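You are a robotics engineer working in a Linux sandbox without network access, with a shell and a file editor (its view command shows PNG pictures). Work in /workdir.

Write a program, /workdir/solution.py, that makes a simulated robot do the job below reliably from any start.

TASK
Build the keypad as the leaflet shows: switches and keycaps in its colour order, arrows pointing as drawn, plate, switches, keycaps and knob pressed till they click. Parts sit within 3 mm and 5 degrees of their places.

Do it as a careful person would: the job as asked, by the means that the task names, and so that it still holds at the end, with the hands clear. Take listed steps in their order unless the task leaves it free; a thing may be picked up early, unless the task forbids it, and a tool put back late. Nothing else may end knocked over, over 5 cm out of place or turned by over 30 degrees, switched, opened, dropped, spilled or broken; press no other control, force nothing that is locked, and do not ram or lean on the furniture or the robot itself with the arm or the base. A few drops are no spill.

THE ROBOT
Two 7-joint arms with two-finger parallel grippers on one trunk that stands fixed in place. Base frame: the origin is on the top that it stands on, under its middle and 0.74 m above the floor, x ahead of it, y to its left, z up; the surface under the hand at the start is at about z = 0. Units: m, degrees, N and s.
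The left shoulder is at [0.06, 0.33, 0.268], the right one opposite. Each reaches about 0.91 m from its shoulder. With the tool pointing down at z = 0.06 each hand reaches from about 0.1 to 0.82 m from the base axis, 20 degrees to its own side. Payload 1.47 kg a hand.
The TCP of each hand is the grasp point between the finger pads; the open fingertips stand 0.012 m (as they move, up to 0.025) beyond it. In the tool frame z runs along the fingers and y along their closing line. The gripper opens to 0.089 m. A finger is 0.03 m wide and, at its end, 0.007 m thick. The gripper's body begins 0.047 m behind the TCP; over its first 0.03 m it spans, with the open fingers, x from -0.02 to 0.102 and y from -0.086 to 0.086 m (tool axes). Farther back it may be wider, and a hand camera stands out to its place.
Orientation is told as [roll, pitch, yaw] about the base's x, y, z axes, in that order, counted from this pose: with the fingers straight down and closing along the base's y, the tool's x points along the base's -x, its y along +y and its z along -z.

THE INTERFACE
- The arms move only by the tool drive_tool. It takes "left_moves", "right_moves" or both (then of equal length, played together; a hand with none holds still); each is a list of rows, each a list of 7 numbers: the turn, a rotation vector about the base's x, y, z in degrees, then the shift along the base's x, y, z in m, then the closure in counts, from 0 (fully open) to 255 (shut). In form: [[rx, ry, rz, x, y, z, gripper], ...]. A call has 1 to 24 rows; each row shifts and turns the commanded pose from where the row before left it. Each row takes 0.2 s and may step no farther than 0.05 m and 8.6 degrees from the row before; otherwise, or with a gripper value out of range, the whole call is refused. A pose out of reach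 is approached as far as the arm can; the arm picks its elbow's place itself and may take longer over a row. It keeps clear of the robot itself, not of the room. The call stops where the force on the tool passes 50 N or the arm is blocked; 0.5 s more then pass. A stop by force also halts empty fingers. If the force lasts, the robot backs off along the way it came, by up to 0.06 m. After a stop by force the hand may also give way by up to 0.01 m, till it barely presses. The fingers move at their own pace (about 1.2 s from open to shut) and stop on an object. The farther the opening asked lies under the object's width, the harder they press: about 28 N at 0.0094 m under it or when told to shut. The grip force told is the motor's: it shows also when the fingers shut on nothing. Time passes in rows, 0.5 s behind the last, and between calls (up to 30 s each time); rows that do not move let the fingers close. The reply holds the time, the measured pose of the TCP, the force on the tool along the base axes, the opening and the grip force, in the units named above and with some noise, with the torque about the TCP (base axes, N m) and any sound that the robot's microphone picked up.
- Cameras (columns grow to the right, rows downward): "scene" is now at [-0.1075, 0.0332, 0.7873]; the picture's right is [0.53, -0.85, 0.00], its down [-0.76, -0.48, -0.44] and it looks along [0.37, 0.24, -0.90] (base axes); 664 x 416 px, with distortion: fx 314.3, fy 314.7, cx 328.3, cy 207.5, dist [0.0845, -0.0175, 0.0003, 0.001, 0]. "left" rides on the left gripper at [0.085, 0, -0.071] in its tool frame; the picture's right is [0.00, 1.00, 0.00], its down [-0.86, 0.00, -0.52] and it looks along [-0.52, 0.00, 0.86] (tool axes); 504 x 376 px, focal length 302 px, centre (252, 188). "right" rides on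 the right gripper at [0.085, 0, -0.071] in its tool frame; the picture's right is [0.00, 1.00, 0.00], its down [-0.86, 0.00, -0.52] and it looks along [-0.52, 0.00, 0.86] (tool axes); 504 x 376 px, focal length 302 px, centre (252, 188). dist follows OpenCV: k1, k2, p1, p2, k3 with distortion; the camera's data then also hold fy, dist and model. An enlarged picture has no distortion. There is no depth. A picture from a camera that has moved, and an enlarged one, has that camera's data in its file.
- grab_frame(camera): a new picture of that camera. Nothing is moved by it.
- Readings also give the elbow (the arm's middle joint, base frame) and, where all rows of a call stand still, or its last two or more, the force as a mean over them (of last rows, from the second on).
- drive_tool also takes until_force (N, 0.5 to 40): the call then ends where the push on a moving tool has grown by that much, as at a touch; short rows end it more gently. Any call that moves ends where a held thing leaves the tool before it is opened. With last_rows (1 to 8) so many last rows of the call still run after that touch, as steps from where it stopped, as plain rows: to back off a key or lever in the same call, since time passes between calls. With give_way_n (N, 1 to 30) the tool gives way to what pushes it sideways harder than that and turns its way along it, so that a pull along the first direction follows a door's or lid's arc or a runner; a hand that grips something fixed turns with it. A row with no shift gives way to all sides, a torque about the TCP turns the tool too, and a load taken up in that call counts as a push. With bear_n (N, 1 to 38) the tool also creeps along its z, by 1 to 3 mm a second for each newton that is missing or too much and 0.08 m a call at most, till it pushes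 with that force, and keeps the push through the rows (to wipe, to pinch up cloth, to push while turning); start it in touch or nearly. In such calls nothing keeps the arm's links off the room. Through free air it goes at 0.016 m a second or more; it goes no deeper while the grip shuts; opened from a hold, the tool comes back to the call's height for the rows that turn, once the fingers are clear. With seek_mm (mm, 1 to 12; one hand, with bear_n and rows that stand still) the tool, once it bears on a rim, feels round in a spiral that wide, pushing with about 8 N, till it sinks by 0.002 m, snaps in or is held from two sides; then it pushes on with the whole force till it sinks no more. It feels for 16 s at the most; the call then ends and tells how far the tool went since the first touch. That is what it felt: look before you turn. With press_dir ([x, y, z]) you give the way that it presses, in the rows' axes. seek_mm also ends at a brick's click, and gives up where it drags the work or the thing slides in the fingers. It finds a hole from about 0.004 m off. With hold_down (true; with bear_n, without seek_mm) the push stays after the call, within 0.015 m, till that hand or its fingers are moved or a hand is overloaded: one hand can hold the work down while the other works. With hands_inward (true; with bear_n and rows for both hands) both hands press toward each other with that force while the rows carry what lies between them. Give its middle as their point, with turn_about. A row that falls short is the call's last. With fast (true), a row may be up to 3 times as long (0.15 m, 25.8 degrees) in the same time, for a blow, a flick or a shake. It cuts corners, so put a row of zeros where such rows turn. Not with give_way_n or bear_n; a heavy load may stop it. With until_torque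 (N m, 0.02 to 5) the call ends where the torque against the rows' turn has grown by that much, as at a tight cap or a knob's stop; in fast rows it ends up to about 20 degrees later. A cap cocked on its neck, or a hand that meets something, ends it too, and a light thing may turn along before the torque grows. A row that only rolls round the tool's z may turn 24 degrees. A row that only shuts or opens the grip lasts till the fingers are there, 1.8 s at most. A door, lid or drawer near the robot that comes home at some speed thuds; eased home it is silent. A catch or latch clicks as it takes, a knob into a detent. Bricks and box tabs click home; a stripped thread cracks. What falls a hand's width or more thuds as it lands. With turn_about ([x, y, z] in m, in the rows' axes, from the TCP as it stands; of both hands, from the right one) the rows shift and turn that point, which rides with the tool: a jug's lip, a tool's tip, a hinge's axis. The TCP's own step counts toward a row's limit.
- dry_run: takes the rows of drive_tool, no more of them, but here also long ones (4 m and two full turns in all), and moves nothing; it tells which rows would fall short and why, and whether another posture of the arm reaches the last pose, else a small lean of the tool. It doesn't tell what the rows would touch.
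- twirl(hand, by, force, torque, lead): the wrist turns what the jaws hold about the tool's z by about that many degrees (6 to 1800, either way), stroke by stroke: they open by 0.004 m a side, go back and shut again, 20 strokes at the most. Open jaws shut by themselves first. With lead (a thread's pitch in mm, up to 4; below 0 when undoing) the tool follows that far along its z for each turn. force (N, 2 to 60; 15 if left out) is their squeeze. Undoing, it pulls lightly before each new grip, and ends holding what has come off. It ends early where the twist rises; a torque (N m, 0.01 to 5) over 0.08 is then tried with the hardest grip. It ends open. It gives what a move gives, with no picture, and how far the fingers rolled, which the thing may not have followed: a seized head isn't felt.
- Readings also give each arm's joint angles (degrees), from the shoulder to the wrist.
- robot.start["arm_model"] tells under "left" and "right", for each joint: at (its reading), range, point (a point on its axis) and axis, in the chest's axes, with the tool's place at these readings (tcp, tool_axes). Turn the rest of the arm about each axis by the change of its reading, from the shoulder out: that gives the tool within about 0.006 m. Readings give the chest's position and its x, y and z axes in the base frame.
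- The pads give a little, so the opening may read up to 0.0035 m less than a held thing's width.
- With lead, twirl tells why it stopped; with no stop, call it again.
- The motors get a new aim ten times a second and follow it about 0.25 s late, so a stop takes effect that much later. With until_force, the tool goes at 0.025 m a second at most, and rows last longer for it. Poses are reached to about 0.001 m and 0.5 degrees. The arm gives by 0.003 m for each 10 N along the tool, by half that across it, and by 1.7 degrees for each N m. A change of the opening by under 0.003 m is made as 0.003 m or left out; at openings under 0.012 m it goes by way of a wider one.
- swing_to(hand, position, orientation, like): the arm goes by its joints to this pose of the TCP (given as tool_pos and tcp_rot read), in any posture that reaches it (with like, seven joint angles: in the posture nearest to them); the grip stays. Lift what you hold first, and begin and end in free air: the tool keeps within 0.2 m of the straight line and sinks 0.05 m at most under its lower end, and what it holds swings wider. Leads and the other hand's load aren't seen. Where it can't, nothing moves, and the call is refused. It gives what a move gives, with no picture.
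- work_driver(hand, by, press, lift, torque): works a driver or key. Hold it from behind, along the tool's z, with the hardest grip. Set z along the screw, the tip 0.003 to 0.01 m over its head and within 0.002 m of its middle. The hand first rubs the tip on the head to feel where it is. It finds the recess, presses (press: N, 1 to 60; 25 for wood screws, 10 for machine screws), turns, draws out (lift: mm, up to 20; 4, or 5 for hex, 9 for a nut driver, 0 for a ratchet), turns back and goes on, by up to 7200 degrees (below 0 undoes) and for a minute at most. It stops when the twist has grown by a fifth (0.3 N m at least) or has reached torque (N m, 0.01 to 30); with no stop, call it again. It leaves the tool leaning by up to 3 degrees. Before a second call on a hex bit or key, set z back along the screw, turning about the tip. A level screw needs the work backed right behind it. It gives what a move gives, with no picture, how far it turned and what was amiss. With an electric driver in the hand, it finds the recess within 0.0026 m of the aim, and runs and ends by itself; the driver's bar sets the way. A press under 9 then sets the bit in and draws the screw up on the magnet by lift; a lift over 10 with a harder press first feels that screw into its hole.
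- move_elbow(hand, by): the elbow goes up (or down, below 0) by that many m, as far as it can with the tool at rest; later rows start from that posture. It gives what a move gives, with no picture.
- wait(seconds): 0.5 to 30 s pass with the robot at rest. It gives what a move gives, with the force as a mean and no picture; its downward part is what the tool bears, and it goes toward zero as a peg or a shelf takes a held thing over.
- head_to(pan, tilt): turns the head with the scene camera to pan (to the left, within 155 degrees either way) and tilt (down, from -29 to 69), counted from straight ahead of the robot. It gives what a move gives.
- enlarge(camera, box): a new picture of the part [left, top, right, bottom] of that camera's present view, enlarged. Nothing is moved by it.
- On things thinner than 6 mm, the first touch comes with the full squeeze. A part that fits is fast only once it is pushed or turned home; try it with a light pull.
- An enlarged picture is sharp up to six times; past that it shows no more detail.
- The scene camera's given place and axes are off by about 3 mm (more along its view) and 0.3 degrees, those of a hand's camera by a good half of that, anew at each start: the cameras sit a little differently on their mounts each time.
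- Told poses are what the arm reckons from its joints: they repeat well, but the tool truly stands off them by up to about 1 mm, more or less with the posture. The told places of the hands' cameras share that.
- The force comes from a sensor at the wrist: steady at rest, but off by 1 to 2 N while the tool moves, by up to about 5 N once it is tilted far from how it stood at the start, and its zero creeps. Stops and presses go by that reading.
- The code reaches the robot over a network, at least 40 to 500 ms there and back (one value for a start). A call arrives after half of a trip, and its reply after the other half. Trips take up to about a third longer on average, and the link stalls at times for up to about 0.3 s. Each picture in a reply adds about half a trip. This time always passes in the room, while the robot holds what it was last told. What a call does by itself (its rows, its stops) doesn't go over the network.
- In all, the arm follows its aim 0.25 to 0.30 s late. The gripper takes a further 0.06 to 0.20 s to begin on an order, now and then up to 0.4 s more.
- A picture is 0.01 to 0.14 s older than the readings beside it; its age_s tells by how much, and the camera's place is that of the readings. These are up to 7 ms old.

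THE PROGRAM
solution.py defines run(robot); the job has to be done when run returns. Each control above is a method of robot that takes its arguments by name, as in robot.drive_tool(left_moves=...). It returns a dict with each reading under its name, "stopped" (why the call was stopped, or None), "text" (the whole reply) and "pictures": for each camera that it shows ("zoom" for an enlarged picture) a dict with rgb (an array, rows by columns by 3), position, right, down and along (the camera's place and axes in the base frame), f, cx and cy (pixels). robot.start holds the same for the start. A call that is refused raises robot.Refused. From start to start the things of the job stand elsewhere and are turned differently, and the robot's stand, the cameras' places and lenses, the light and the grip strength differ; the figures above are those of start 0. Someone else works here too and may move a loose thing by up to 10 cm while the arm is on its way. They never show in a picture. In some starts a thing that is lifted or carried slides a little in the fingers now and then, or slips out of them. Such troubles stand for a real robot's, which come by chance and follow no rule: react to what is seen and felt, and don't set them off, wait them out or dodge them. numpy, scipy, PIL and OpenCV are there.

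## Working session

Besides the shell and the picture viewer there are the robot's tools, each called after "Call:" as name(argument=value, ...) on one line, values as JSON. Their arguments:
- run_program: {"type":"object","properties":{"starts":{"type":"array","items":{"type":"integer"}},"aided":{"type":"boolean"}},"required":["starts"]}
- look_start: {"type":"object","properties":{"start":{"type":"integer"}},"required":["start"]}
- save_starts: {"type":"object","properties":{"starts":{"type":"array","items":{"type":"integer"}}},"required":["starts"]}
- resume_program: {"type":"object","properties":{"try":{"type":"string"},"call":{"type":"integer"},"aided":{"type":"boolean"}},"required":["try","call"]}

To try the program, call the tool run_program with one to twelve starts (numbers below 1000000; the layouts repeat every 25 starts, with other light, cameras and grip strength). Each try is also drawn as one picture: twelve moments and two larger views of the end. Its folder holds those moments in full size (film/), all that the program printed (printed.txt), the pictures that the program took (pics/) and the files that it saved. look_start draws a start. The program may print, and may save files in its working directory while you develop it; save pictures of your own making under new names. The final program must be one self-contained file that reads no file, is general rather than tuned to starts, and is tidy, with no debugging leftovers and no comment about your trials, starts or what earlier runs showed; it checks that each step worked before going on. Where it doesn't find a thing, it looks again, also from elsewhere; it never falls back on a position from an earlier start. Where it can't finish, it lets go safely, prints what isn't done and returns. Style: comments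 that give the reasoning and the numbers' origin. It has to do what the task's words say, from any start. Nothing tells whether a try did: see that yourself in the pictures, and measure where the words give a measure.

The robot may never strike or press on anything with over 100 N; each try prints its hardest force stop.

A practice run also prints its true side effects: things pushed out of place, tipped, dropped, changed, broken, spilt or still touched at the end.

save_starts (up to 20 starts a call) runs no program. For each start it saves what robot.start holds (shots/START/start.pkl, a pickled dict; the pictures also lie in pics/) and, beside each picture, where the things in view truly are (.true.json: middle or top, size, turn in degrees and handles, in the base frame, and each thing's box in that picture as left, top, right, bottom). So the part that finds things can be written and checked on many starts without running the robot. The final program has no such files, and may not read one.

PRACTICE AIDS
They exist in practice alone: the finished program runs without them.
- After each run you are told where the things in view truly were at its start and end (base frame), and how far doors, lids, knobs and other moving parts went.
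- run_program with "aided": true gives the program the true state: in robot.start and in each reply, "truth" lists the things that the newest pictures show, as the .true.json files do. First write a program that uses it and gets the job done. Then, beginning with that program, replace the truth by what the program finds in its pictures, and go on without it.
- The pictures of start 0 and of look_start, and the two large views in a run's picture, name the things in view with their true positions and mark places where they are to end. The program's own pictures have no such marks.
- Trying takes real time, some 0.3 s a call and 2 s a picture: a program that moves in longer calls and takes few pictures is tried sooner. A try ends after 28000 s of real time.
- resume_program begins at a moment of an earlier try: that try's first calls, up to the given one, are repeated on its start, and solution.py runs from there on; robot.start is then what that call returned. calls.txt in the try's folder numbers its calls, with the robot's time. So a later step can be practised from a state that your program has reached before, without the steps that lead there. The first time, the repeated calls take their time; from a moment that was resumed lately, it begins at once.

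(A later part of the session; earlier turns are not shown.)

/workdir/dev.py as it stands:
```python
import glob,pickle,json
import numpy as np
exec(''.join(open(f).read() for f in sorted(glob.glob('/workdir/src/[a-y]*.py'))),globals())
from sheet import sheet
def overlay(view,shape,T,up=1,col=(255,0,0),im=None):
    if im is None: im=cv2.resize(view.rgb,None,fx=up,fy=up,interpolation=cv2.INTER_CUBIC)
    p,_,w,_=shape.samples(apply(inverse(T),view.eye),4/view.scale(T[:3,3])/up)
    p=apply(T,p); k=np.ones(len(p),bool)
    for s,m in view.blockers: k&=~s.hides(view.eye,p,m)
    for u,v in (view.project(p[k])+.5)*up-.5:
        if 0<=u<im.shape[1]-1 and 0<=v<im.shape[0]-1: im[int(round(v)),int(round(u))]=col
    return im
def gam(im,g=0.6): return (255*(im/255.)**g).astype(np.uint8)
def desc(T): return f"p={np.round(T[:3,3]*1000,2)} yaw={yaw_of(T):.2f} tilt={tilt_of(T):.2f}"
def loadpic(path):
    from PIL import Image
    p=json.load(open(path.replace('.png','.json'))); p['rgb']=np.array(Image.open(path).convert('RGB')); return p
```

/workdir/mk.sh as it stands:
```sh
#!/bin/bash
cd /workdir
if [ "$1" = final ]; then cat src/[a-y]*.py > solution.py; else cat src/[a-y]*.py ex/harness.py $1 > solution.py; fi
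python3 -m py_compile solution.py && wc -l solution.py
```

Call:
run_program(starts=[125,126,127,128,129,130,131,132,133,134,135,136])

```text
start 125: the program ran to its end; ended at 797 s after 551 calls; force stops 0; side effects: none; picture: runs/071_start125/film.png
truly, at the start (base frame, m): keypad case middle [0.37, 0.168, 0.01], turned 180.0 degrees; keypad board middle [0.193, 0.045, 0.019], turned 38.0 degrees; switch plate middle [0.315, 0.027, 0.017], turned -92.0 degrees; red key switch middle [0.225, 0.275, 0.008], turned 83.0 degrees; blue key switch middle [0.149, 0.145, 0.008], turned 142.0 degrees; brown key switch middle [0.181, 0.222, 0.008], turned 28.0 degrees; yellow key switch middle [0.252, 0.2, 0.008], turned -101.0 degrees; purple keycap middle [0.049, 0.205, 0.006], turned 142.0 degrees; teal keycap middle [0.253, 0.156, 0.006], turned -74.0 degrees; volume knob middle [0.36, 0.294, 0.008], turned -83.0 degrees; leaflet middle [0.555, 0.22, 0.133], turned -89.0 degrees; plate holder middle [0.315, 0.027, 0.007], turned -92.0 degrees; phone case pack middle [0.748, 0.017, 0.248], turned -90.0 degrees; switch holder middle [0.244, 0.406, 0.003], turned -82.0 degrees; earphone pack middle [0.738, -0.137, 0.248], turned -90.0 degrees; scrap tray middle [0.31, -0.14, 0.013], turned -90.0 degrees
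truly, at the end (base frame, m): keypad case middle [0.364, 0.169, 0.01], turned -177.0 degrees; keypad board middle [0.363, 0.169, 0.022], turned -177.0 degrees; switch plate middle [0.364, 0.169, 0.019], turned -177.0 degrees; green keycap middle [0.409, 0.171, 0.033], turned -177.0 degrees; orange keycap middle [0.39, 0.17, 0.033], turned 3.0 degrees; purple keycap middle [0.371, 0.169, 0.033], turned -177.0 degrees; teal keycap middle [0.352, 0.169, 0.033], turned -177.0 degrees; volume knob middle [0.323, 0.167, 0.03], turned 48.0 degrees; clear dome middle [0.345, -0.453, 0.026], turned -90.0 degrees; camera parts holder middle [0.28, -0.495, 0.003], turned -90.0 degrees; switch holder middle [0.244, 0.406, 0.003], turned -82.0 degrees; leaflet middle [0.555, 0.22, 0.133], turned -89.0 degrees; leaflet middle [0.549, -0.35, 0.133], turned -90.0 degrees

start 126: the program ran to its end; ended at 658 s after 511 calls; force stops 0; side effects: none; picture: runs/071_start126/film.png
truly, at the start (base frame, m): keypad case middle [0.268, 0.158, 0.01], turned 30.0 degrees; keypad board middle [0.174, -0.058, 0.015], turned -38.0 degrees; switch plate middle [0.3, 0.001, 0.017], turned -86.0 degrees; red key switch middle [0.293, 0.48, 0.008], turned -170.0 degrees; blue key switch middle [0.369, 0.322, 0.014], turned 151.0 degrees; yellow key switch middle [0.366, 0.147, 0.008], turned 79.0 degrees; orange keycap middle [0.443, 0.032, 0.006], turned -84.0 degrees; purple keycap middle [0.374, 0.415, 0.006], turned 151.0 degrees; teal keycap middle [0.417, 0.153, 0.006], turned -161.0 degrees; volume knob middle [0.157, 0.169, 0.008], turned 171.0 degrees; leaflet middle [0.599, 0.17, 0.133], turned -90.0 degrees; plate holder middle [0.3, 0.001,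 0.007], turned -86.0 degrees; phone case pack middle [0.798, -0.033, 0.248], turned -90.0 degrees; scrap tray middle [0.36, -0.19, 0.013], turned -90.0 degrees; switch holder middle [0.327, 0.301, 0.003], turned -93.0 degrees; card reader pack middle [0.795, 0.12, 0.488], turned -90.0 degrees
truly, at the end (base frame, m): keypad case middle [0.269, 0.157, 0.01], turned 31.0 degrees; keypad board middle [0.269, 0.158, 0.022], turned 31.0 degrees; switch plate middle [0.269, 0.157, 0.019], turned 31.0 degrees; yellow key switch middle [0.279, 0.163, 0.024], turned -149.0 degrees; green keycap middle [0.23, 0.134, 0.033], turned 31.0 degrees; orange keycap middle [0.246, 0.144, 0.033], turned -150.0 degrees; purple keycap middle [0.263, 0.154, 0.033], turned 31.0 degrees; teal keycap middle [0.279, 0.163, 0.033], turned 31.0 degrees; volume knob middle [0.303, 0.178, 0.03], turned 1.0 degrees; clear dome middle [0.395, -0.503, 0.026], turned -90.0 degrees; camera parts holder middle [0.33, -0.545, 0.003], turned -90.0 degrees; leaflet middle [0.599, -0.4, 0.133], turned -90.0 degrees; switch holder middle [0.327, 0.301, 0.003], turned -93.0 degrees; new lens middle [0.25, -0.23, 0.012], turned -90.0 degrees

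start 127: the program ran to its end; ended at 863 s after 596 calls; force stops 0; side effects: none; picture: runs/071_start127/film.png
truly, at the start (base frame, m): keypad case middle [0.203, 0.164, 0.01], turned 5.0 degrees; keypad board middle [0.112, -0.052, 0.017], turned -121.0 degrees; switch plate middle [0.217, 0.027, 0.017], turned -96.0 degrees; red key switch middle [0.372, 0.222, 0.008], turned 153.0 degrees; blue key switch middle [0.325, 0.253, 0.008], turned -65.0 degrees; brown key switch middle [0.345, 0.421, 0.014], turned 9.0 degrees; yellow key switch middle [0.259, 0.396, 0.014], turned -66.0 degrees; green keycap middle [0.332, 0.33, 0.012], turned 116.0 degrees; orange keycap middle [0.058, 0.13, 0.006], turned 57.0 degrees; purple keycap middle [0.306, 0.149, 0.006], turned 79.0 degrees; teal keycap middle [0.277, 0.472, 0.006], turned 95.0 degrees; volume knob middle [0.107, 0.203, 0.008], turned -78.0 degrees; switch holder middle [0.248, 0.359, 0.003], turned -88.0 degrees; leaflet middle [0.499, 0.188, 0.133], turned -90.0 degrees; phone case pack middle [0.698, -0.034, 0.248], turned -90.0 degrees; plate holder middle [0.217, 0.027, 0.007], turned -96.0 degrees
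truly, at the end (base frame, m): keypad case middle [0.204, 0.162, 0.01], turned 7.0 degrees; keypad board middle [0.204, 0.162, 0.022], turned 7.0 degrees; switch plate middle [0.204, 0.162, 0.019], turned 7.0 degrees; brown key switch middle [0.197, 0.161, 0.024], turned 97.0 degrees; yellow key switch middle [0.216, 0.164, 0.024], turned 8.0 degrees; green keycap middle [0.159, 0.156, 0.033], turned 6.0 degrees; orange keycap middle [0.178, 0.159, 0.033], turned 97.0 degrees; purple keycap middle [0.197, 0.161, 0.033], turned 8.0 degrees; teal keycap middle [0.216, 0.164, 0.033], turned 8.0 degrees; volume knob middle [0.243, 0.168, 0.03], turned -5.0 degrees; clear dome middle [0.295, -0.503, 0.026], turned -90.0 degrees; leaflet middle [0.499, -0.4, 0.133], turned -90.0 degrees; switch holder middle [0.248, 0.359, 0.003], turned -88.0 degrees; camera parts holder middle [0.23, -0.545, 0.003], turned -90.0 degrees; leaflet middle [0.499, 0.188, 0.133], turned -90.0 degrees; card reader pack middle [0.689, -0.494, 0.248], turned -90.0 degrees
Not certain: the red switch is seen in its place, but no click was heard.

start 128: the program ran to its end; ended at 745 s after 515 calls; force stops 0; side effects: none; picture: runs/071_start128/film.png
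truly, at the start (base frame, m): keypad case middle [0.268, 0.229, 0.01], turned -77.0 degrees; keypad board middle [0.38, 0.143, 0.014], turned 23.0 degrees; switch plate middle [0.27, 0.04, 0.017], turned -90.0 degrees; red key switch middle [0.168, 0.212, 0.008], turned -166.0 degrees; blue key switch middle [0.375, 0.363, 0.014], turned 176.0 degrees; brown key switch middle [0.073, 0.248, 0.008], turned 38.0 degrees; yellow key switch middle [0.119, 0.184, 0.008], turned 141.0 degrees; green keycap middle [0.394, 0.4, 0.008], turned 15.0 degrees; orange keycap middle [0.401, 0.282, 0.006], turned 88.0 degrees; volume knob middle [0.151, 0.258, 0.008], turned -22.0 degrees; switch holder middle [0.272, 0.384, 0.003], turned -91.0 degrees; leaflet middle [0.551, 0.23, 0.133], turned -91.0 degrees; plate holder middle [0.27, 0.04, 0.007], turned -90.0 degrees; phone case pack middle [0.748, 0.016, 0.248], turned -90.0 degrees; card reader pack middle [0.745, 0.17, 0.488], turned -90.0 degrees; scrap tray middle [0.31, -0.14, 0.013], turned -90.0 degrees
truly, at the end (base frame, m): keypad case middle [0.267, 0.232, 0.01], turned -78.0 degrees; keypad board middle [0.267, 0.232, 0.022], turned -78.0 degrees; switch plate middle [0.267, 0.232, 0.019], turned -78.0 degrees; red key switch middle [0.258, 0.276, 0.024], turned -168.0 degrees; green keycap middle [0.258, 0.276, 0.033], turned -78.0 degrees; orange keycap middle [0.262, 0.257, 0.033], turned 102.0 degrees; purple keycap middle [0.266, 0.238, 0.033], turned -78.0 degrees; teal keycap middle [0.27, 0.22, 0.033], turned -78.0 degrees; volume knob middle [0.275, 0.193, 0.03], turned 129.0 degrees; clear dome middle [0.345, -0.453, 0.026], turned -90.0 degrees; camera parts holder middle [0.28, -0.495, 0.003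], turned -90.0 degrees; switch holder middle [0.272, 0.384, 0.003], turned -91.0 degrees; leaflet middle [0.551, 0.23, 0.133], turned -91.0 degrees; leaflet middle [0.549, -0.35, 0.133], turned -90.0 degrees

start 129: the program ran to its end; ended at 735 s after 470 calls; force stops 0; side effects: none; picture: runs/071_start129/film.png
truly, at the start (base frame, m): keypad case middle [0.311, 0.211, 0.01], turned 51.0 degrees; keypad board middle [0.151, -0.026, 0.015], turned -162.0 degrees; switch plate middle [0.286, 0.036, 0.017], turned -96.0 degrees; red key switch middle [0.103, 0.238, 0.008], turned 94.0 degrees; blue key switch middle [0.406, 0.254, 0.008], turned 127.0 degrees; brown key switch middle [0.198, 0.266, 0.008], turned -129.0 degrees; green keycap middle [0.303, 0.511, 0.006], turned 175.0 degrees; orange keycap middle [0.408, 0.488, 0.006], turned 25.0 degrees; purple keycap middle [0.301, 0.38, 0.012], turned 91.0 degrees; teal keycap middle [0.366, 0.328, 0.012], turned -63.0 degrees; volume knob middle [0.199, 0.186, 0.008], turned 11.0 degrees; leaflet middle [0.543, 0.234, 0.133], turned -92.0 degrees; switch holder middle [0.27, 0.387, 0.003], turned -90.0 degrees; phone case pack middle [0.748, 0.016, 0.248], turned -90.0 degrees; plate holder middle [0.286, 0.036, 0.007], turned -96.0 degrees; earphone pack middle [0.738, -0.137, 0.248], turned -90.0 degrees
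truly, at the end (base frame, m): keypad case middle [0.311, 0.211, 0.01], turned 52.0 degrees; keypad board middle [0.312, 0.211, 0.022], turned 52.0 degrees; switch plate middle [0.311, 0.211, 0.019], turned 52.0 degrees; blue key switch middle [0.295, 0.19, 0.024], turned 52.0 degrees; brown key switch middle [0.307, 0.205, 0.024], turned -38.0 degrees; green keycap middle [0.283, 0.175, 0.033], turned 52.0 degrees; orange keycap middle [0.295, 0.19, 0.033], turned 141.0 degrees; purple keycap middle [0.307, 0.205, 0.033], turned 51.0 degrees; teal keycap middle [0.319, 0.22, 0.033], turned 52.0 degrees; volume knob middle [0.337, 0.242, 0.03], turned 21.0 degrees; leaflet middle [0.543, 0.234, 0.133], turned -92.0 degrees; clear dome middle [0.345, -0.453, 0.026], turned -90.0 degrees; switch holder middle [0.27, 0.387, 0.003], turned -90.0 degrees; camera parts holder middle [0.28, -0.495, 0.003], turned -90.0 degrees; leaflet middle [0.549, -0.35, 0.133], turned -90.0 degrees

start 130: the program ran to its end; ended at 1070 s after 642 calls; force stops 0; side effects: none; picture: runs/071_start130/film.png
truly, at the start (base frame, m): keypad case middle [0.298, 0.159, 0.01], turned 1.0 degrees; keypad board middle [0.15, -0.001, 0.019], turned -64.0 degrees; switch plate middle [0.261, -0.026, 0.017], turned -83.0 degrees; red key switch middle [0.325, 0.224, 0.014], turned 169.0 degrees; blue key switch middle [0.419, 0.21, 0.008], turned 121.0 degrees; brown key switch middle [0.284, 0.278, 0.014], turned -179.0 degrees; yellow key switch middle [0.204, 0.101, 0.008], turned -56.0 degrees; green keycap middle [0.059, 0.243, 0.006], turned 120.0 degrees; orange keycap middle [0.197, 0.17, 0.006], turned 134.0 degrees; purple keycap middle [0.387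, 0.102, 0.006], turned 172.0 degrees; teal keycap middle [0.218, 0.408, 0.006], turned 173.0 degrees; volume knob middle [0.442, -0.125, 0.008], turned -58.0 degrees; leaflet middle [0.55, 0.124, 0.133], turned -90.0 degrees; phone case pack middle [0.748, -0.084, 0.248], turned -90.0 degrees; switch holder middle [0.27, 0.287, 0.003], turned -90.0 degrees; plate holder middle [0.261, -0.026, 0.007], turned -83.0 degrees
truly, at the end (base frame, m): keypad case middle [0.299, 0.159, 0.01], turned 1.0 degrees; switch plate middle [0.299, 0.159, 0.019], turned 1.0 degrees; yellow key switch middle [0.311, 0.159, 0.024], turned -89.0 degrees; green keycap middle [0.254, 0.158, 0.033], turned 1.0 degrees; orange keycap middle [0.273, 0.159, 0.033], turned -89.0 degrees; purple keycap middle [0.292, 0.159, 0.033], turned 1.0 degrees; teal keycap middle [0.311, 0.159, 0.033], turned 0.0 degrees; volume knob middle [0.339, 0.159, 0.03], turned 110.0 degrees; leaflet middle [0.55, 0.124, 0.133], turned -90.0 degrees; switch holder middle [0.27, 0.287, 0.003], turned -90.0 degrees; plate holder middle [0.261, -0.026, 0.007], turned -83.0 degrees; clear dome middle [0.345, -0.553, 0.026], turned -90.0 degrees; camera parts holder middle [0.28, -0.595, 0.003], turned -90.0 degrees; leaflet middle [0.549, -0.45, 0.133], turned -90.0 degrees; new lens middle [0.2, -0.28, 0.012], turned -90.0 degrees; scrap tray middle [0.31, -0.24, 0.013], turned -90.0 degrees
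Not certain: the green keycap clicked, but isn't seen in its place.

start 131: the program ran to its end; ended at 868 s after 530 calls; force stops 0; side effects: none; picture: runs/071_start131/film.png
truly, at the start (base frame, m): keypad case middle [0.307, 0.144, 0.01], turned 26.0 degrees; keypad board middle [0.193, 0.291, 0.016], turned -91.0 degrees; switch plate middle [0.22, -0.01, 0.017], turned -90.0 degrees; red key switch middle [0.315, 0.238, 0.008], turned 158.0 degrees; brown key switch middle [0.307, 0.461, 0.008], turned 121.0 degrees; yellow key switch middle [0.072, 0.159, 0.008], turned -42.0 degrees; green keycap middle [0.238, 0.285, 0.012], turned 13.0 degrees; orange keycap middle [0.222, 0.323, 0.012], turned 169.0 degrees; purple keycap middle [0.202, 0.186, 0.006], turned 0.0 degrees; teal keycap middle [0.117, 0.233, 0.006], turned -111.0 degrees; volume knob middle [0.093, 0.102, 0.008], turned -86.0 degrees; leaflet middle [0.5, 0.187, 0.133], turned -88.0 degrees; phone case pack middle [0.698, -0.034, 0.248], turned -90.0 degrees; earphone pack middle [0.687, -0.187, 0.248], turned -90.0 degrees; plate holder middle [0.22, -0.01, 0.007], turned -90.0 degrees; switch holder middle [0.268, 0.348, 0.003], turned -93.0 degrees
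truly, at the end (base frame, m): keypad case middle [0.307, 0.144, 0.01], turned 26.0 degrees; keypad board middle [0.307, 0.144, 0.022], turned 26.0 degrees; switch plate middle [0.307, 0.144, 0.019], turned 26.0 degrees; yellow key switch middle [0.318, 0.149, 0.024], turned 26.0 degrees; green keycap middle [0.267, 0.124, 0.033], turned 26.0 degrees; orange keycap middle [0.284, 0.132, 0.033], turned -154.0 degrees; purple keycap middle [0.301, 0.14, 0.033], turned 26.0 degrees; teal keycap middle [0.318, 0.149, 0.033], turned 26.0 degrees; volume knob middle [0.343, 0.161, 0.03], turned -49.0 degrees; clear dome middle [0.295, -0.503, 0.026], turned -90.0 degrees; leaflet middle [0.499, -0.4, 0.133], turned -90.0 degrees; camera parts holder middle [0.23, -0.545, 0.003], turned -90.0 degrees; card reader pack middle [0.689, -0.494, 0.248], turned -90.0 degrees; switch holder middle [0.268, 0.348, 0.003], turned -93.0 degrees; cable pack middle [0.692, -0.34, 0.488], turned -90.0 degrees; cable pack middle [0.704, -0.34, 0.248], turned -90.0 degrees

start 132: the program ran to its end; ended at 662 s after 460 calls; force stops 0; side effects: none; picture: runs/071_start132/film.png
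truly, at the start (base frame, m): keypad case middle [0.29, 0.224, 0.01], turned -85.0 degrees; keypad board middle [0.218, -0.041, 0.015], turned 92.0 degrees; switch plate middle [0.308, 0.042, 0.017], turned -97.0 degrees; red key switch middle [0.353, 0.231, 0.008], turned 94.0 degrees; blue key switch middle [0.396, 0.259, 0.008], turned 69.0 degrees; yellow key switch middle [0.211, 0.267, 0.008], turned -152.0 degrees; green keycap middle [0.129, 0.252, 0.006], turned -30.0 degrees; purple keycap middle [0.105, 0.09, 0.006], turned 162.0 degrees; teal keycap middle [0.402, 0.194, 0.006], turned 91.0 degrees; volume knob middle [0.146, 0.116, 0.008], turned 115.0 degrees; phone case pack middle [0.748, 0.016, 0.248], turned -90.0 degrees; switch holder middle [0.26, 0.411, 0.003], turned -76.0 degrees; leaflet middle [0.54, 0.226, 0.133], turned -90.0 degrees; earphone pack middle [0.738, -0.137, 0.248], turned -90.0 degrees; plate holder middle [0.308, 0.042, 0.007], turned -97.0 degrees; scrap tray middle [0.31, -0.14, 0.013], turned -90.0 degrees
truly, at the end (base frame, m): keypad case middle [0.291, 0.224, 0.01], turned -85.0 degrees; keypad board middle [0.29, 0.224, 0.022], turned -86.0 degrees; switch plate middle [0.291, 0.224, 0.019], turned -85.0 degrees; red key switch middle [0.287, 0.269, 0.024], turned 95.0 degrees; blue key switch middle [0.288, 0.25, 0.024], turned 95.0 degrees; yellow key switch middle [0.292, 0.212, 0.024], turned 95.0 degrees; green keycap middle [0.287, 0.269, 0.033], turned -85.0 degrees; orange keycap middle [0.288, 0.25, 0.033], turned 95.0 degrees; purple keycap middle [0.29, 0.231, 0.033], turned -85.0 degrees; teal keycap middle [0.292, 0.212, 0.033], turned -85.0 degrees; volume knob middle [0.293, 0.185, 0.03],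 turned -172.0 degrees; clear dome middle [0.345, -0.453, 0.026], turned -90.0 degrees; switch holder middle [0.26, 0.411, 0.003], turned -76.0 degrees; leaflet middle [0.54, 0.226, 0.133], turned -90.0 degrees; camera parts holder middle [0.28, -0.495, 0.003], turned -90.0 degrees; leaflet middle [0.549, -0.35, 0.133], turned -90.0 degrees

start 133: the program ran to its end; ended at 744 s after 526 calls; force stops 0; side effects: none; picture: runs/071_start133/film.png
truly, at the start (base frame, m): keypad case middle [0.359, 0.181, 0.01], turned -159.0 degrees; keypad board middle [0.238, 0.153, 0.01], turned -67.0 degrees; switch plate middle [0.328, 0.018, 0.017], turned -87.0 degrees; red key switch middle [0.185, -0.02, 0.008], turned 98.0 degrees; blue key switch middle [0.337, 0.437, 0.014], turned -159.0 degrees; green keycap middle [0.122, 0.256, 0.006], turned -96.0 degrees; orange keycap middle [0.412, 0.304, 0.01], turned 21.0 degrees; purple keycap middle [0.2, 0.241, 0.006], turned -95.0 degrees; teal keycap middle [0.404, 0.375, 0.012], turned -106.0 degrees; volume knob middle [0.172, 0.06, 0.008], turned -92.0 degrees; leaflet middle [0.567, 0.134, 0.133], turned -90.0 degrees; phone case pack middle [0.798, -0.034, 0.248], turned -90.0 degrees; plate holder middle [0.328, 0.018, 0.007], turned -87.0 degrees; earphone pack middle [0.787, -0.187, 0.248], turned -90.0 degrees; scrap tray middle [0.36, -0.19, 0.013], turned -90.0 degrees; switch holder middle [0.301, 0.375, 0.003], turned -93.0 degrees
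truly, at the end (base frame, m): keypad case middle [0.36, 0.181, 0.01], turned -159.0 degrees; keypad board middle [0.359, 0.181, 0.022], turned -159.0 degrees; switch plate middle [0.36, 0.181, 0.019], turned -159.0 degrees; yellow key switch middle [0.348, 0.177, 0.024], turned 21.0 degrees; green keycap middle [0.402, 0.197, 0.033], turned -159.0 degrees; orange keycap middle [0.384, 0.19, 0.033], turned 21.0 degrees; purple keycap middle [0.366, 0.183, 0.033], turned -159.0 degrees; teal keycap middle [0.348, 0.177, 0.033], turned -159.0 degrees; volume knob middle [0.322, 0.166, 0.03], turned -78.0 degrees; clear dome middle [0.395, -0.503, 0.026], turned -90.0 degrees; camera parts holder middle [0.33, -0.545, 0.003], turned -90.0 degrees; switch holder middle [0.301, 0.375, 0.003], turned -93.0 degrees; leaflet middle [0.599, -0.4, 0.133], turned -90.0 degrees; new lens middle [0.25, -0.23, 0.012], turned -90.0 degrees

start 134: the program ran to its end; ended at 1078 s after 607 calls; force stops 0; side effects: none; picture: runs/071_start134/film.png
truly, at the start (base frame, m): keypad case middle [0.15, 0.261, 0.01], turned 89.0 degrees; keypad board middle [0.196, -0.148, 0.02], turned 28.0 degrees; switch plate middle [0.299, -0.101, 0.017], turned -97.0 degrees; red key switch middle [0.095, 0.099, 0.008], turned -120.0 degrees; brown key switch middle [0.32, 0.264, 0.014], turned -65.0 degrees; yellow key switch middle [0.431, 0.077, 0.008], turned 64.0 degrees; green keycap middle [0.136, -0.052, 0.006], turned -161.0 degrees; orange keycap middle [0.373, 0.019, 0.006], turned 86.0 degrees; purple keycap middle [0.526, 0.352, 0.006], turned -40.0 degrees; teal keycap middle [0.382, 0.12, 0.006], turned -166.0 degrees; volume knob middle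 [0.14, 0.061, 0.008], turned 72.0 degrees; leaflet middle [0.596, 0.106, 0.133], turned -91.0 degrees; phone case pack middle [0.798, -0.134, 0.248], turned -90.0 degrees; plate holder middle [0.299, -0.101, 0.007], turned -97.0 degrees; earphone pack middle [0.787, -0.287, 0.248], turned -90.0 degrees; switch holder middle [0.318, 0.239, 0.003], turned -91.0 degrees
truly, at the end (base frame, m): keypad case middle [0.219, 0.093, 0.01], turned 89.0 degrees; keypad board middle [0.219, 0.093, 0.022], turned 89.0 degrees; switch plate middle [0.219, 0.093, 0.019], turned 89.0 degrees; yellow key switch middle [0.219, 0.105, 0.024], turned -1.0 degrees; green keycap middle [0.218, 0.048, 0.033], turned 89.0 degrees; orange keycap middle [0.218, 0.067, 0.033], turned 89.0 degrees; purple keycap middle [0.219, 0.086, 0.033], turned 89.0 degrees; teal keycap middle [0.219, 0.105, 0.033], turned 89.0 degrees; volume knob middle [0.22, 0.133, 0.03], turned 88.0 degrees; clear dome middle [0.395, -0.603, 0.026], turned -90.0 degrees; camera parts holder middle [0.33, -0.645, 0.003], turned -90.0 degrees; new lens middle [0.25, -0.33, 0.012], turned -90.0 degrees; leaflet middle [0.598, -0.5, 0.133], turned -90.0 degrees; scrap tray middle [0.36, -0.29, 0.013], turned -90.0 degrees; switch holder middle [0.318, 0.239, 0.003], turned -91.0 degrees

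start 135: the program ran to its end; ended at 702 s after 505 calls; force stops 0; side effects: none; picture: runs/071_start135/film.png
truly, at the start (base frame, m): keypad case middle [0.403, 0.169, 0.01], turned 179.0 degrees; keypad board middle [0.137, 0.205, 0.01], turned 17.0 degrees; switch plate middle [0.302, -0.031, 0.017], turned -90.0 degrees; red key switch middle [0.274, 0.13, 0.008], turned 57.0 degrees; blue key switch middle [0.145, 0.056, 0.008], turned -15.0 degrees; brown key switch middle [0.426, 0.337, 0.014], turned -155.0 degrees; yellow key switch middle [0.292, 0.181, 0.008], turned -38.0 degrees; green keycap middle [0.464, 0.273, 0.006], turned -2.0 degrees; orange keycap middle [0.431, 0.105, 0.006], turned 71.0 degrees; purple keycap middle [0.195, 0.264, 0.006], turned 162.0 degrees; teal keycap middle [0.15, 0.295, 0.006], turned -134.0 degrees; volume knob middle [0.297, 0.225, 0.008], turned 51.0 degrees; leaflet middle [0.593, 0.115, 0.133], turned -92.0 degrees; plate holder middle [0.302, -0.031, 0.007], turned -90.0 degrees; phone case pack middle [0.798, -0.034, 0.248], turned -90.0 degrees; switch holder middle [0.32, 0.337, 0.003], turned -90.0 degrees
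truly, at the end (base frame, m): keypad case middle [0.404, 0.169, 0.01], turned 179.0 degrees; keypad board middle [0.403, 0.168, 0.022], turned 179.0 degrees; switch plate middle [0.404, 0.169, 0.019], turned 179.0 degrees; red key switch middle [0.449, 0.168, 0.024], turned -1.0 degrees; blue key switch middle [0.43, 0.168, 0.024], turned 179.0 degrees; yellow key switch middle [0.391, 0.169, 0.024], turned 179.0 degrees; green keycap middle [0.449, 0.168, 0.033], turned 179.0 degrees; orange keycap middle [0.43, 0.168, 0.033], turned 179.0 degrees; purple keycap middle [0.411, 0.169, 0.033], turned 179.0 degrees; teal keycap middle [0.391, 0.169, 0.033], turned 179.0 degrees; volume knob middle [0.363, 0.169, 0.03], turned 46.0 degrees; clear dome middle [0.395, -0.503, 0.026], turned -90.0 degrees; camera parts holder middle [0.33, -0.545, 0.003], turned -90.0 degrees; leaflet middle [0.599, -0.4, 0.133], turned -90.0 degrees; switch holder middle [0.32, 0.337, 0.003], turned -90.0 degrees; new lens middle [0.25, -0.23, 0.012], turned -90.0 degrees

start 136: the program ran to its end; ended at 629 s after 463 calls; force stops 0; side effects: none; picture: runs/071_start136/film.png
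truly, at the start (base frame, m): keypad case middle [0.323, 0.154, 0.01], turned -170.0 degrees; keypad board middle [0.195, 0.035, 0.013], turned -89.0 degrees; switch plate middle [0.321, -0.023, 0.017], turned -89.0 degrees; red key switch middle [0.47, 0.409, 0.008], turned -147.0 degrees; blue key switch middle [0.373, 0.247, 0.008], turned 162.0 degrees; brown key switch middle [0.228, 0.214, 0.008], turned 153.0 degrees; yellow key switch middle [0.139, 0.137, 0.008], turned 24.0 degrees; orange keycap middle [0.441, 0.163, 0.006], turned 76.0 degrees; purple keycap middle [0.161, 0.261, 0.006], turned -63.0 degrees; teal keycap middle [0.33, 0.305, 0.012], turned 28.0 degrees; volume knob middle [0.328, 0.233, 0.008], turned 93.0 degrees; leaflet middle [0.585, 0.099, 0.133], turned -89.0 degrees; plate holder middle [0.321, -0.023, 0.007], turned -89.0 degrees; switch holder middle [0.32, 0.337, 0.003], turned -90.0 degrees; scrap tray middle [0.36, -0.19, 0.013], turned -90.0 degrees; new lens middle [0.25, -0.23, 0.012], turned -90.0 degrees
truly, at the end (base frame, m): keypad case middle [0.324, 0.154, 0.01], turned -170.0 degrees; keypad board middle [0.324, 0.154, 0.022], turned -170.0 degrees; switch plate middle [0.324, 0.154, 0.019], turned -170.0 degrees; blue key switch middle [0.349, 0.158, 0.024], turned 100.0 degrees; brown key switch middle [0.331, 0.155, 0.024], turned 10.0 degrees; yellow key switch middle [0.312, 0.152, 0.024], turned -170.0 degrees; green keycap middle [0.368, 0.162, 0.033], turned -170.0 degrees; orange keycap middle [0.349, 0.158, 0.033], turned 10.0 degrees; purple keycap middle [0.331, 0.155, 0.033], turned -170.0 degrees; teal keycap middle [0.312, 0.152, 0.033], turned -170.0 degrees; volume knob middle [0.285,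 0.147, 0.03], turned -151.0 degrees; clear dome middle [0.395, -0.503, 0.026], turned -90.0 degrees; switch holder middle [0.32, 0.337, 0.003], turned -90.0 degrees; camera parts holder middle [0.33, -0.545, 0.003], turned -90.0 degrees; leaflet middle [0.599, -0.4, 0.133], turned -90.0 degrees; new lens middle [0.25, -0.23, 0.012], turned -90.0 degrees
```

```bash
cd /workdir; ./mk.sh; cat lg.sh sb.sh kv.py
```

```text
2137 solution.py
#!/bin/bash
# compact view of a run's log: lg.sh folder [from call] [to call]
awk -v f=${2:-0} -v t=${3:-99999} '{n=substr($0,2,4)+0; if (n>=f && n<=t) print}' runs/$1*/log.txt | grep -v -e straighten -e "None \[" -e "by as muc" -e "-> True" -e "dry_run" -e "attempt" -e upright_elbow -e "see case.*q=0.9.*OK" | sed -e 's/  */ /g' -e 's/tool-nominal //' -e 's/^\[ *\([0-9]*\) *[0-9]*\]/\1/' -e 's/ OK (.*/ OK/' -e 's/part in seat frame/psf/' -e 's/ j \[.*//' -e 's/stopped: stopped in row [0-9]* (left hand)://' | cut -c1-150
#!/bin/bash
# setbacks and oddities of all starts of a run
for d in runs/$1_start*; do echo "== $d $(tail -1 $d/log.txt | sed 's/  */ /g')"; grep -e SETBACK -e "wiggle" -e "seek$" -e "seek " -e put_aside -e "shift " -e "nudge " -e check_board -e CHAOS -e Traceback -e Error -e "HEARD [^s]" -e "stopped:" -e REFUSED $d/log.txt | grep -v -e "push on" -e "it sank" -e "changed by as" | sed -e 's/  */ /g' -e 's/^\[ *\([0-9]*\) *[0-9]*\]/\1/' -e 's/stopped: stopped in row [0-9]* (left hand)://' -e 's/SETBACK the/!/' | cut -c1-70 | tr '\n' ';'; echo; done
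"""kv.py run out tag [names...] : contact sheet of kept views with overlays"""
from dev import *
import sys
PARTS={p.name:p for p in kit()}
def mkview(d):
    v=View(d,d['T']); v.blockers=[(Solid(l,h),m) for l,h,m in d['blockers']]; return v
def load(run):
    return pickle.load(open(glob.glob(f'runs/{run}*/keep.pkl')[0],'rb'))
if __name__=='__main__':
    K=load(sys.argv[1]); tag=sys.argv[2]; sel=sys.argv[3:]
    ims=[]
    for k in K:
        if (tag=='all' or k['tag']==tag) and (not sel or any(s in k['name'] or s==str(k['n']) for s in sel)):
            v=mkview(k['view']); im=gam(overlay(v,PARTS[k['name']].shape,k['T']),0.8)
            im=cv2.resize(im,(420,313),interpolation=cv2.INTER_AREA)
            cv2.putText(im,f"{k['n']} {k['name']} {k['q']:.2f}",(3,14),0,0.5,(255,255,0),1); ims.append(im)
    ims=ims[:12]
    while len(ims)%3: ims.append(ims[0]*0)
    cv2.imwrite('v.png',np.vstack([np.hstack(ims[i:i+3]) for i in range(0,len(ims),3)])[...,::-1])
```

Call:
run_program(starts=[127,130])

```text
start 127: the program ran to its end; ended at 451 s after 310 calls; force stops 0; side effects: none; picture: runs/072_start127/film.png
truly, at the start (base frame, m): keypad case middle [0.203, 0.164, 0.01], turned 5.0 degrees; keypad board middle [0.112, -0.052, 0.017], turned -121.0 degrees; switch plate middle [0.217, 0.027, 0.017], turned -96.0 degrees; red key switch middle [0.372, 0.222, 0.008], turned 153.0 degrees; blue key switch middle [0.325, 0.253, 0.008], turned -65.0 degrees; brown key switch middle [0.345, 0.421, 0.014], turned 9.0 degrees; yellow key switch middle [0.259, 0.396, 0.014], turned -66.0 degrees; green keycap middle [0.332, 0.33, 0.012], turned 116.0 degrees; orange keycap middle [0.058, 0.13, 0.006], turned 57.0 degrees; purple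 keycap middle [0.306, 0.149, 0.006], turned 79.0 degrees; teal keycap middle [0.277, 0.472, 0.006], turned 95.0 degrees; volume knob middle [0.107, 0.203, 0.008], turned -78.0 degrees; switch holder middle [0.248, 0.359, 0.003], turned -88.0 degrees; leaflet middle [0.499, 0.188, 0.133], turned -90.0 degrees; phone case pack middle [0.698, -0.034, 0.248], turned -90.0 degrees; plate holder middle [0.217, 0.027, 0.007], turned -96.0 degrees
truly, at the end (base frame, m): keypad case middle [0.203, 0.164, 0.01], turned 5.0 degrees; keypad board middle [0.203, 0.165, 0.022], turned 5.0 degrees; switch plate middle [0.235, 0.131, 0.015], turned -2.0 degrees; red key switch middle [0.372, 0.222, 0.008], turned 153.0 degrees; blue key switch middle [0.325, 0.253, 0.008], turned -65.0 degrees; orange keycap middle [0.058, 0.13, 0.006], turned 57.0 degrees; volume knob middle [0.107, 0.203, 0.008], turned -78.0 degrees; clear dome middle [0.295, -0.503, 0.026], turned -90.0 degrees; switch holder middle [0.248, 0.359, 0.003], turned -88.0 degrees; leaflet middle [0.499, -0.4, 0.133], turned -90.0 degrees; camera parts holder middle [0.23, -0.545, 0.003], turned -90.0 degrees; leaflet middle [0.499, 0.188, 0.133], turned -90.0 degrees; card reader pack middle [0.689, -0.494, 0.248], turned -90.0 degrees; cable pack middle [0.692, -0.34, 0.488], turned -90.0 degrees; cable pack middle [0.704, -0.34, 0.248], turned -90.0 degrees
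Stopped: the arm finds no way. Not built in: plate, red switch, blue switch, brown switch, yellow switch, green keycap, orange keycap, purple keycap, teal keycap, knob

start 130: the program ran to its end; ended at 967 s after 597 calls; force stops 0; side effects: none; picture: runs/072_start130/film.png
truly, at the start (base frame, m): keypad case middle [0.298, 0.159, 0.01], turned 1.0 degrees; keypad board middle [0.15, -0.001, 0.019], turned -64.0 degrees; switch plate middle [0.261, -0.026, 0.017], turned -83.0 degrees; red key switch middle [0.325, 0.224, 0.014], turned 169.0 degrees; blue key switch middle [0.419, 0.21, 0.008], turned 121.0 degrees; brown key switch middle [0.284, 0.278, 0.014], turned -179.0 degrees; yellow key switch middle [0.204, 0.101, 0.008], turned -56.0 degrees; green keycap middle [0.059, 0.243, 0.006], turned 120.0 degrees; orange keycap middle [0.197, 0.17, 0.006], turned 134.0 degrees; purple keycap middle [0.387, 0.102, 0.006], turned 172.0 degrees; teal keycap middle [0.218, 0.408, 0.006], turned 173.0 degrees; volume knob middle [0.442, -0.125, 0.008], turned -58.0 degrees; leaflet middle [0.55, 0.124, 0.133], turned -90.0 degrees; phone case pack middle [0.748, -0.084, 0.248], turned -90.0 degrees; switch holder middle [0.27, 0.287, 0.003], turned -90.0 degrees; plate holder middle [0.261, -0.026, 0.007], turned -83.0 degrees
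truly, at the end (base frame, m): keypad case middle [0.299, 0.159, 0.01], turned 1.0 degrees; switch plate middle [0.299, 0.159, 0.019], turned 1.0 degrees; yellow key switch middle [0.311, 0.159, 0.024], turned -89.0 degrees; green keycap middle [0.254, 0.158, 0.033], turned 1.0 degrees; orange keycap middle [0.273, 0.159, 0.033], turned -89.0 degrees; purple keycap middle [0.292, 0.159, 0.033], turned 1.0 degrees; teal keycap middle [0.311, 0.159, 0.033], turned 1.0 degrees; volume knob middle [0.338, 0.159, 0.03], turned -27.0 degrees; switch holder middle [0.27, 0.287, 0.003], turned -90.0 degrees; leaflet middle [0.582, 0.136, 0.133], turned -105.0 degrees; plate holder middle [0.261, -0.026, 0.007], turned -83.0 degrees; clear dome middle [0.345, -0.553, 0.026], turned -90.0 degrees; camera parts holder middle [0.28, -0.595, 0.003], turned -90.0 degrees; leaflet middle [0.549, -0.45, 0.133], turned -90.0 degrees; new lens middle [0.2, -0.28, 0.012], turned -90.0 degrees; scrap tray middle [0.31, -0.24, 0.013], turned -90.0 degrees
```

```bash
cd /workdir; ./sb.sh 072; ./lg.sh 072_start127 60 200 | head -150
```

```text
== runs/072_start127 [ 310 451] END real 464 pics 80
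91  the held thing left the tool; the comma [0.2067, 0.1543, 0.0812] [;91 ! arm was stopped on its way;127 shift plate;137 put_aside;146 check_board;167 put_aside;196 SETBACK a finger met something beside the plate;197 check_board;210 SETBACK a finger met something beside the plate;211 check_board;226 put_aside;227 ! arm finds no way;229 put_aside;230 ! arm finds no way;233 put_aside;234 ! arm finds no way;237 put_aside;238 ! arm finds no way;241 put_aside;242 ! arm finds no way;245 put_aside;246 ! arm finds no way;249 put_aside;250 ! arm finds no way;253 put_aside;254 ! arm finds no way;257 put_aside;258 ! arm finds no way;261 put_aside;262 ! arm finds no way;265 put_aside;266 ! arm finds no way;269 put_aside;270 ! arm finds no way;273 put_aside;274 ! arm finds no way;277 put_aside;278 ! arm finds no way;281 put_aside;282 ! arm finds no way;285 put_aside;286 ! arm finds no way;289 put_aside;290 ! arm finds no way;293 put_aside;294 ! arm finds no way;297 put_aside;298 ! arm finds no way;301 put_aside;302 ! arm finds no way;
== runs/072_start130 [ 597 967] END real 866 pics 123
115 wiggle 1.500;149 wiggle 1.500;267 put_aside;294 wiggle 1.500;331 wiggle 1.500;359  the held thing left the tool; the comman [0.3525, 0.1208, 0.0838];359 ! arm was stopped on its way;384 put_aside;403 put_aside;453 put_aside;472  the held thing left the tool; the comman [0.4111, 0.3431, 0.0705];472 ! arm was stopped on its way;499 put_aside;517 put_aside;540 wiggle 1.500;577 wiggle 1.500;
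62 gripped 8.8
63 insert
66 see case (203.0,165.0,-0.2 y5.2 t0.0) q=0.89 OK
67 in hand board q=0.81 deg [ 0.3 -0. 0.2] mm [-0.26 -0.1 -0.59] freez=-0.97 op=8.8
68 psf (-0.6,-0.0,9.6 y0.0 t0.4) [ 0.1 0.1 -0.2]
69 keypad moved [-0.13 0.04] 0.03
71 psf (0.2,0.0,0.1 y-0.0 t0.2) [0. 0.3 0.7]
71 psf (0.2,0.0,0.1 y-0.0 t0.2) [0. 0.3 0.7]
71 psf (-0.1,0.1,0.1 y-0.0 t0.2) [0. 0.3 0.7]
77 seated True board (0.1,0.3,-0.0 y0.0 t0.0) q=0.85
80 take plate [12]
84 see plate (217.2,27.3,14.3 y-96.1 t0.4) q=0.94 OK
86 grasp G(fine=True askew=0 c=0.0 (0.0,0.0,21.1 y0.0 t180.0)) world (217.3,27.3,35.4 y0.0 t180.0)
88 gripped 50.0
89 insert
91  the held thing left the tool; the comma [0.2067, 0.1543, 0.0812] [-0.1, 0.1, 0.1]
91 SETBACK the arm was stopped on its way
93 survey [1]
109 exam case at (202.6,165.5,9.6 y5.3 t0.0) -> (201.0,165.4,-0.0 y5.0 t0.7) q=0.59
109 see case (201.0,165.4,-0.0 y5.0 t0.7) q=0.59 OK
110 see plate (211.0,148.2,16.8 y-21.8 t0.8) q=0.92 OK
111 exam case at (210.0,147.0,9.6 y-24.0 t0.0) -> (211.2,148.6,8.4 y-21.6 t1.1) q=0.49
115 exam case at (381.0,334.5,9.6 y-92.0 t0.0) -> (386.5,330.6,-22.2 y91.6 t4.6) q=0.29
119 exam case at (201.0,175.5,9.6 y180.0 t0.0) -> (199.2,173.6,3.5 y3.1 t19.2) q=0.37
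123 exam case at (169.5,565.5,9.6 y0.0 t0.0) -> (179.6,558.8,30.2 y-1.4 t19.6) q=0.35
127 exam case at (381.0,301.5,9.6 y-92.0 t0.0) -> (384.1,298.2,-12.2 y90.4 t2.0) q=0.27
127 shift plate
127 take plate
131 see plate (212.6,147.2,16.2 y-21.5 t0.3) q=0.94 OK
132 see purple keycap (305.6,149.2,-0.1 y79.6 t1.3) q=0.98 OK
134 grasp G(fine=False askew=0 c=9.0 (-10.0,0.0,22.7 y0.0 t180.0)) world (203.3,150.8,38.9 y0.0 t180.0)
136 gripped 50.0
137 put_aside
138 in hand plate q=0.93 deg [-0.5 -0.2 -0.2] mm [ 0.2 -0.13 -0.55] freez=-0.43 op=50.0
143 -> False 
146 check_board
150 see case (202.7,164.9,0.1 y5.3 t0.1) q=0.87 OK
151 seated True board (0.3,0.5,-0.0 y0.0 t0.0) q=0.85
151 take plate [12]
155 see plate (236.6,241.2,0.2 y-6.4 t0.5) q=0.94 OK
156 exam blue switch at (323.7,254.6,13.5 y115.0 t0.0) -> (324.8,253.7,0.0 y115.3 t0.4) q=0.00
156 see blue switch (324.8,253.7,0.0 y115.3 t0.4) q=0.00 NO 
157 DRY 3 left hand would fall short row 2 (row 2: the arm would meet the robot's body; short by 0.042 m and 0.0 degrees; another posture of the arm r
158 DRY 11 left hand would fall short row 10 (row 10: the arm would meet the robot's body; short by 0.044 m and 0.0 degrees; another posture of the ar
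159 DRY 7 left hand would fall short row 6 (row 6: the arm would meet the robot's body; short by 0.042 m and 0.0 degrees; another posture of the arm r
160 DRY 3 left hand would fall short row 2 (row 2: the arm would meet the robot's body; short by 0.045 m and 0.0 degrees; another posture of the arm r
161 DRY 11 left hand would fall short row 10 (row 10: the arm would meet the robot's body; short by 0.045 m and 0.0 degrees; another posture of the ar
162 DRY 7 left hand would fall short row 6 (row 6: the arm would meet the robot's body; short by 0.045 m and 0.0 degrees; another posture of the arm r
164 grasp G(fine=False askew=0 c=10.5 (3.9,-0.0,24.7 y180.0 t170.0)) world (240.4,240.8,24.7 y173.6 t170.0)
166 gripped 50.0
167 put_aside
168 in hand plate q=0.95 deg [-0.5 0.2 -0.1] mm [-0.32 -0.09 -0.57] freez=-0.87 op=50.0
173 -> False 
173 take plate [12]
177 see plate (236.2,240.2,0.2 y-6.6 t0.5) q=0.94 OK
178 exam blue switch at (323.7,254.6,13.5 y115.0 t0.0) -> (325.0,253.6,0.1 y25.3 t0.3) q=0.00
178 see blue switch (325.0,253.6,0.1 y25.3 t0.3) q=0.00 NO 
179 DRY 3 left hand would fall short row 2 (row 2: the arm would meet the robot's body; short by 0.041 m and 0.0 degrees; another posture of the arm r
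180 DRY 11 left hand would fall short row 10 (row 10: the arm would meet the robot's body; short by 0.042 m and 0.0 degrees; another posture of the ar
181 DRY 7 left hand would fall short row 6 (row 6: the arm would meet the robot's body; short by 0.042 m and 0.0 degrees; another posture of the arm r
182 DRY 3 left hand would fall short row 1, 2 (row 1: the arm would meet the robot's body; short by 0.004 m and 0.0 degrees; another posture of the ar
183 DRY 11 left hand would fall short row 9, 10 (row 9: the arm would meet the robot's body; short by 0.005 m and 0.0 degrees; another posture of the 
184 DRY 7 left hand would fall short row 5, 6 (row 5: the arm would meet the robot's body; short by 0.005 m and 0.0 degrees; another posture of the ar
185 DRY 24 left hand would fall short row 5, 6, 7, 8, 9, 10, 11, 12, 13, 14, 15, 16, 17, 18, 19, 20, 21, 22, 23, 24 (row 5: the arm would meet the rob
186 DRY 24 left hand would fall short row 23 (row 23: the arm would meet the robot's body; short by 0.028 m and 0.0 degrees; another posture of the ar
187 DRY 24 left hand would fall short row 23 (row 23: the arm would meet the robot's body; short by 0.028 m and 0.0 degrees; another posture of the ar
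191 see plate (236.3,240.6,0.1 y-6.6 t0.3) q=0.97 OK
193 grasp G(fine=True askew=0 c=2.1 (0.0,0.0,23.9 y0.0 t180.0)) world (236.2,240.6,23.9 y0.0 t180.0)
196 SETBACK a finger met something beside the plate
197 check_board
```

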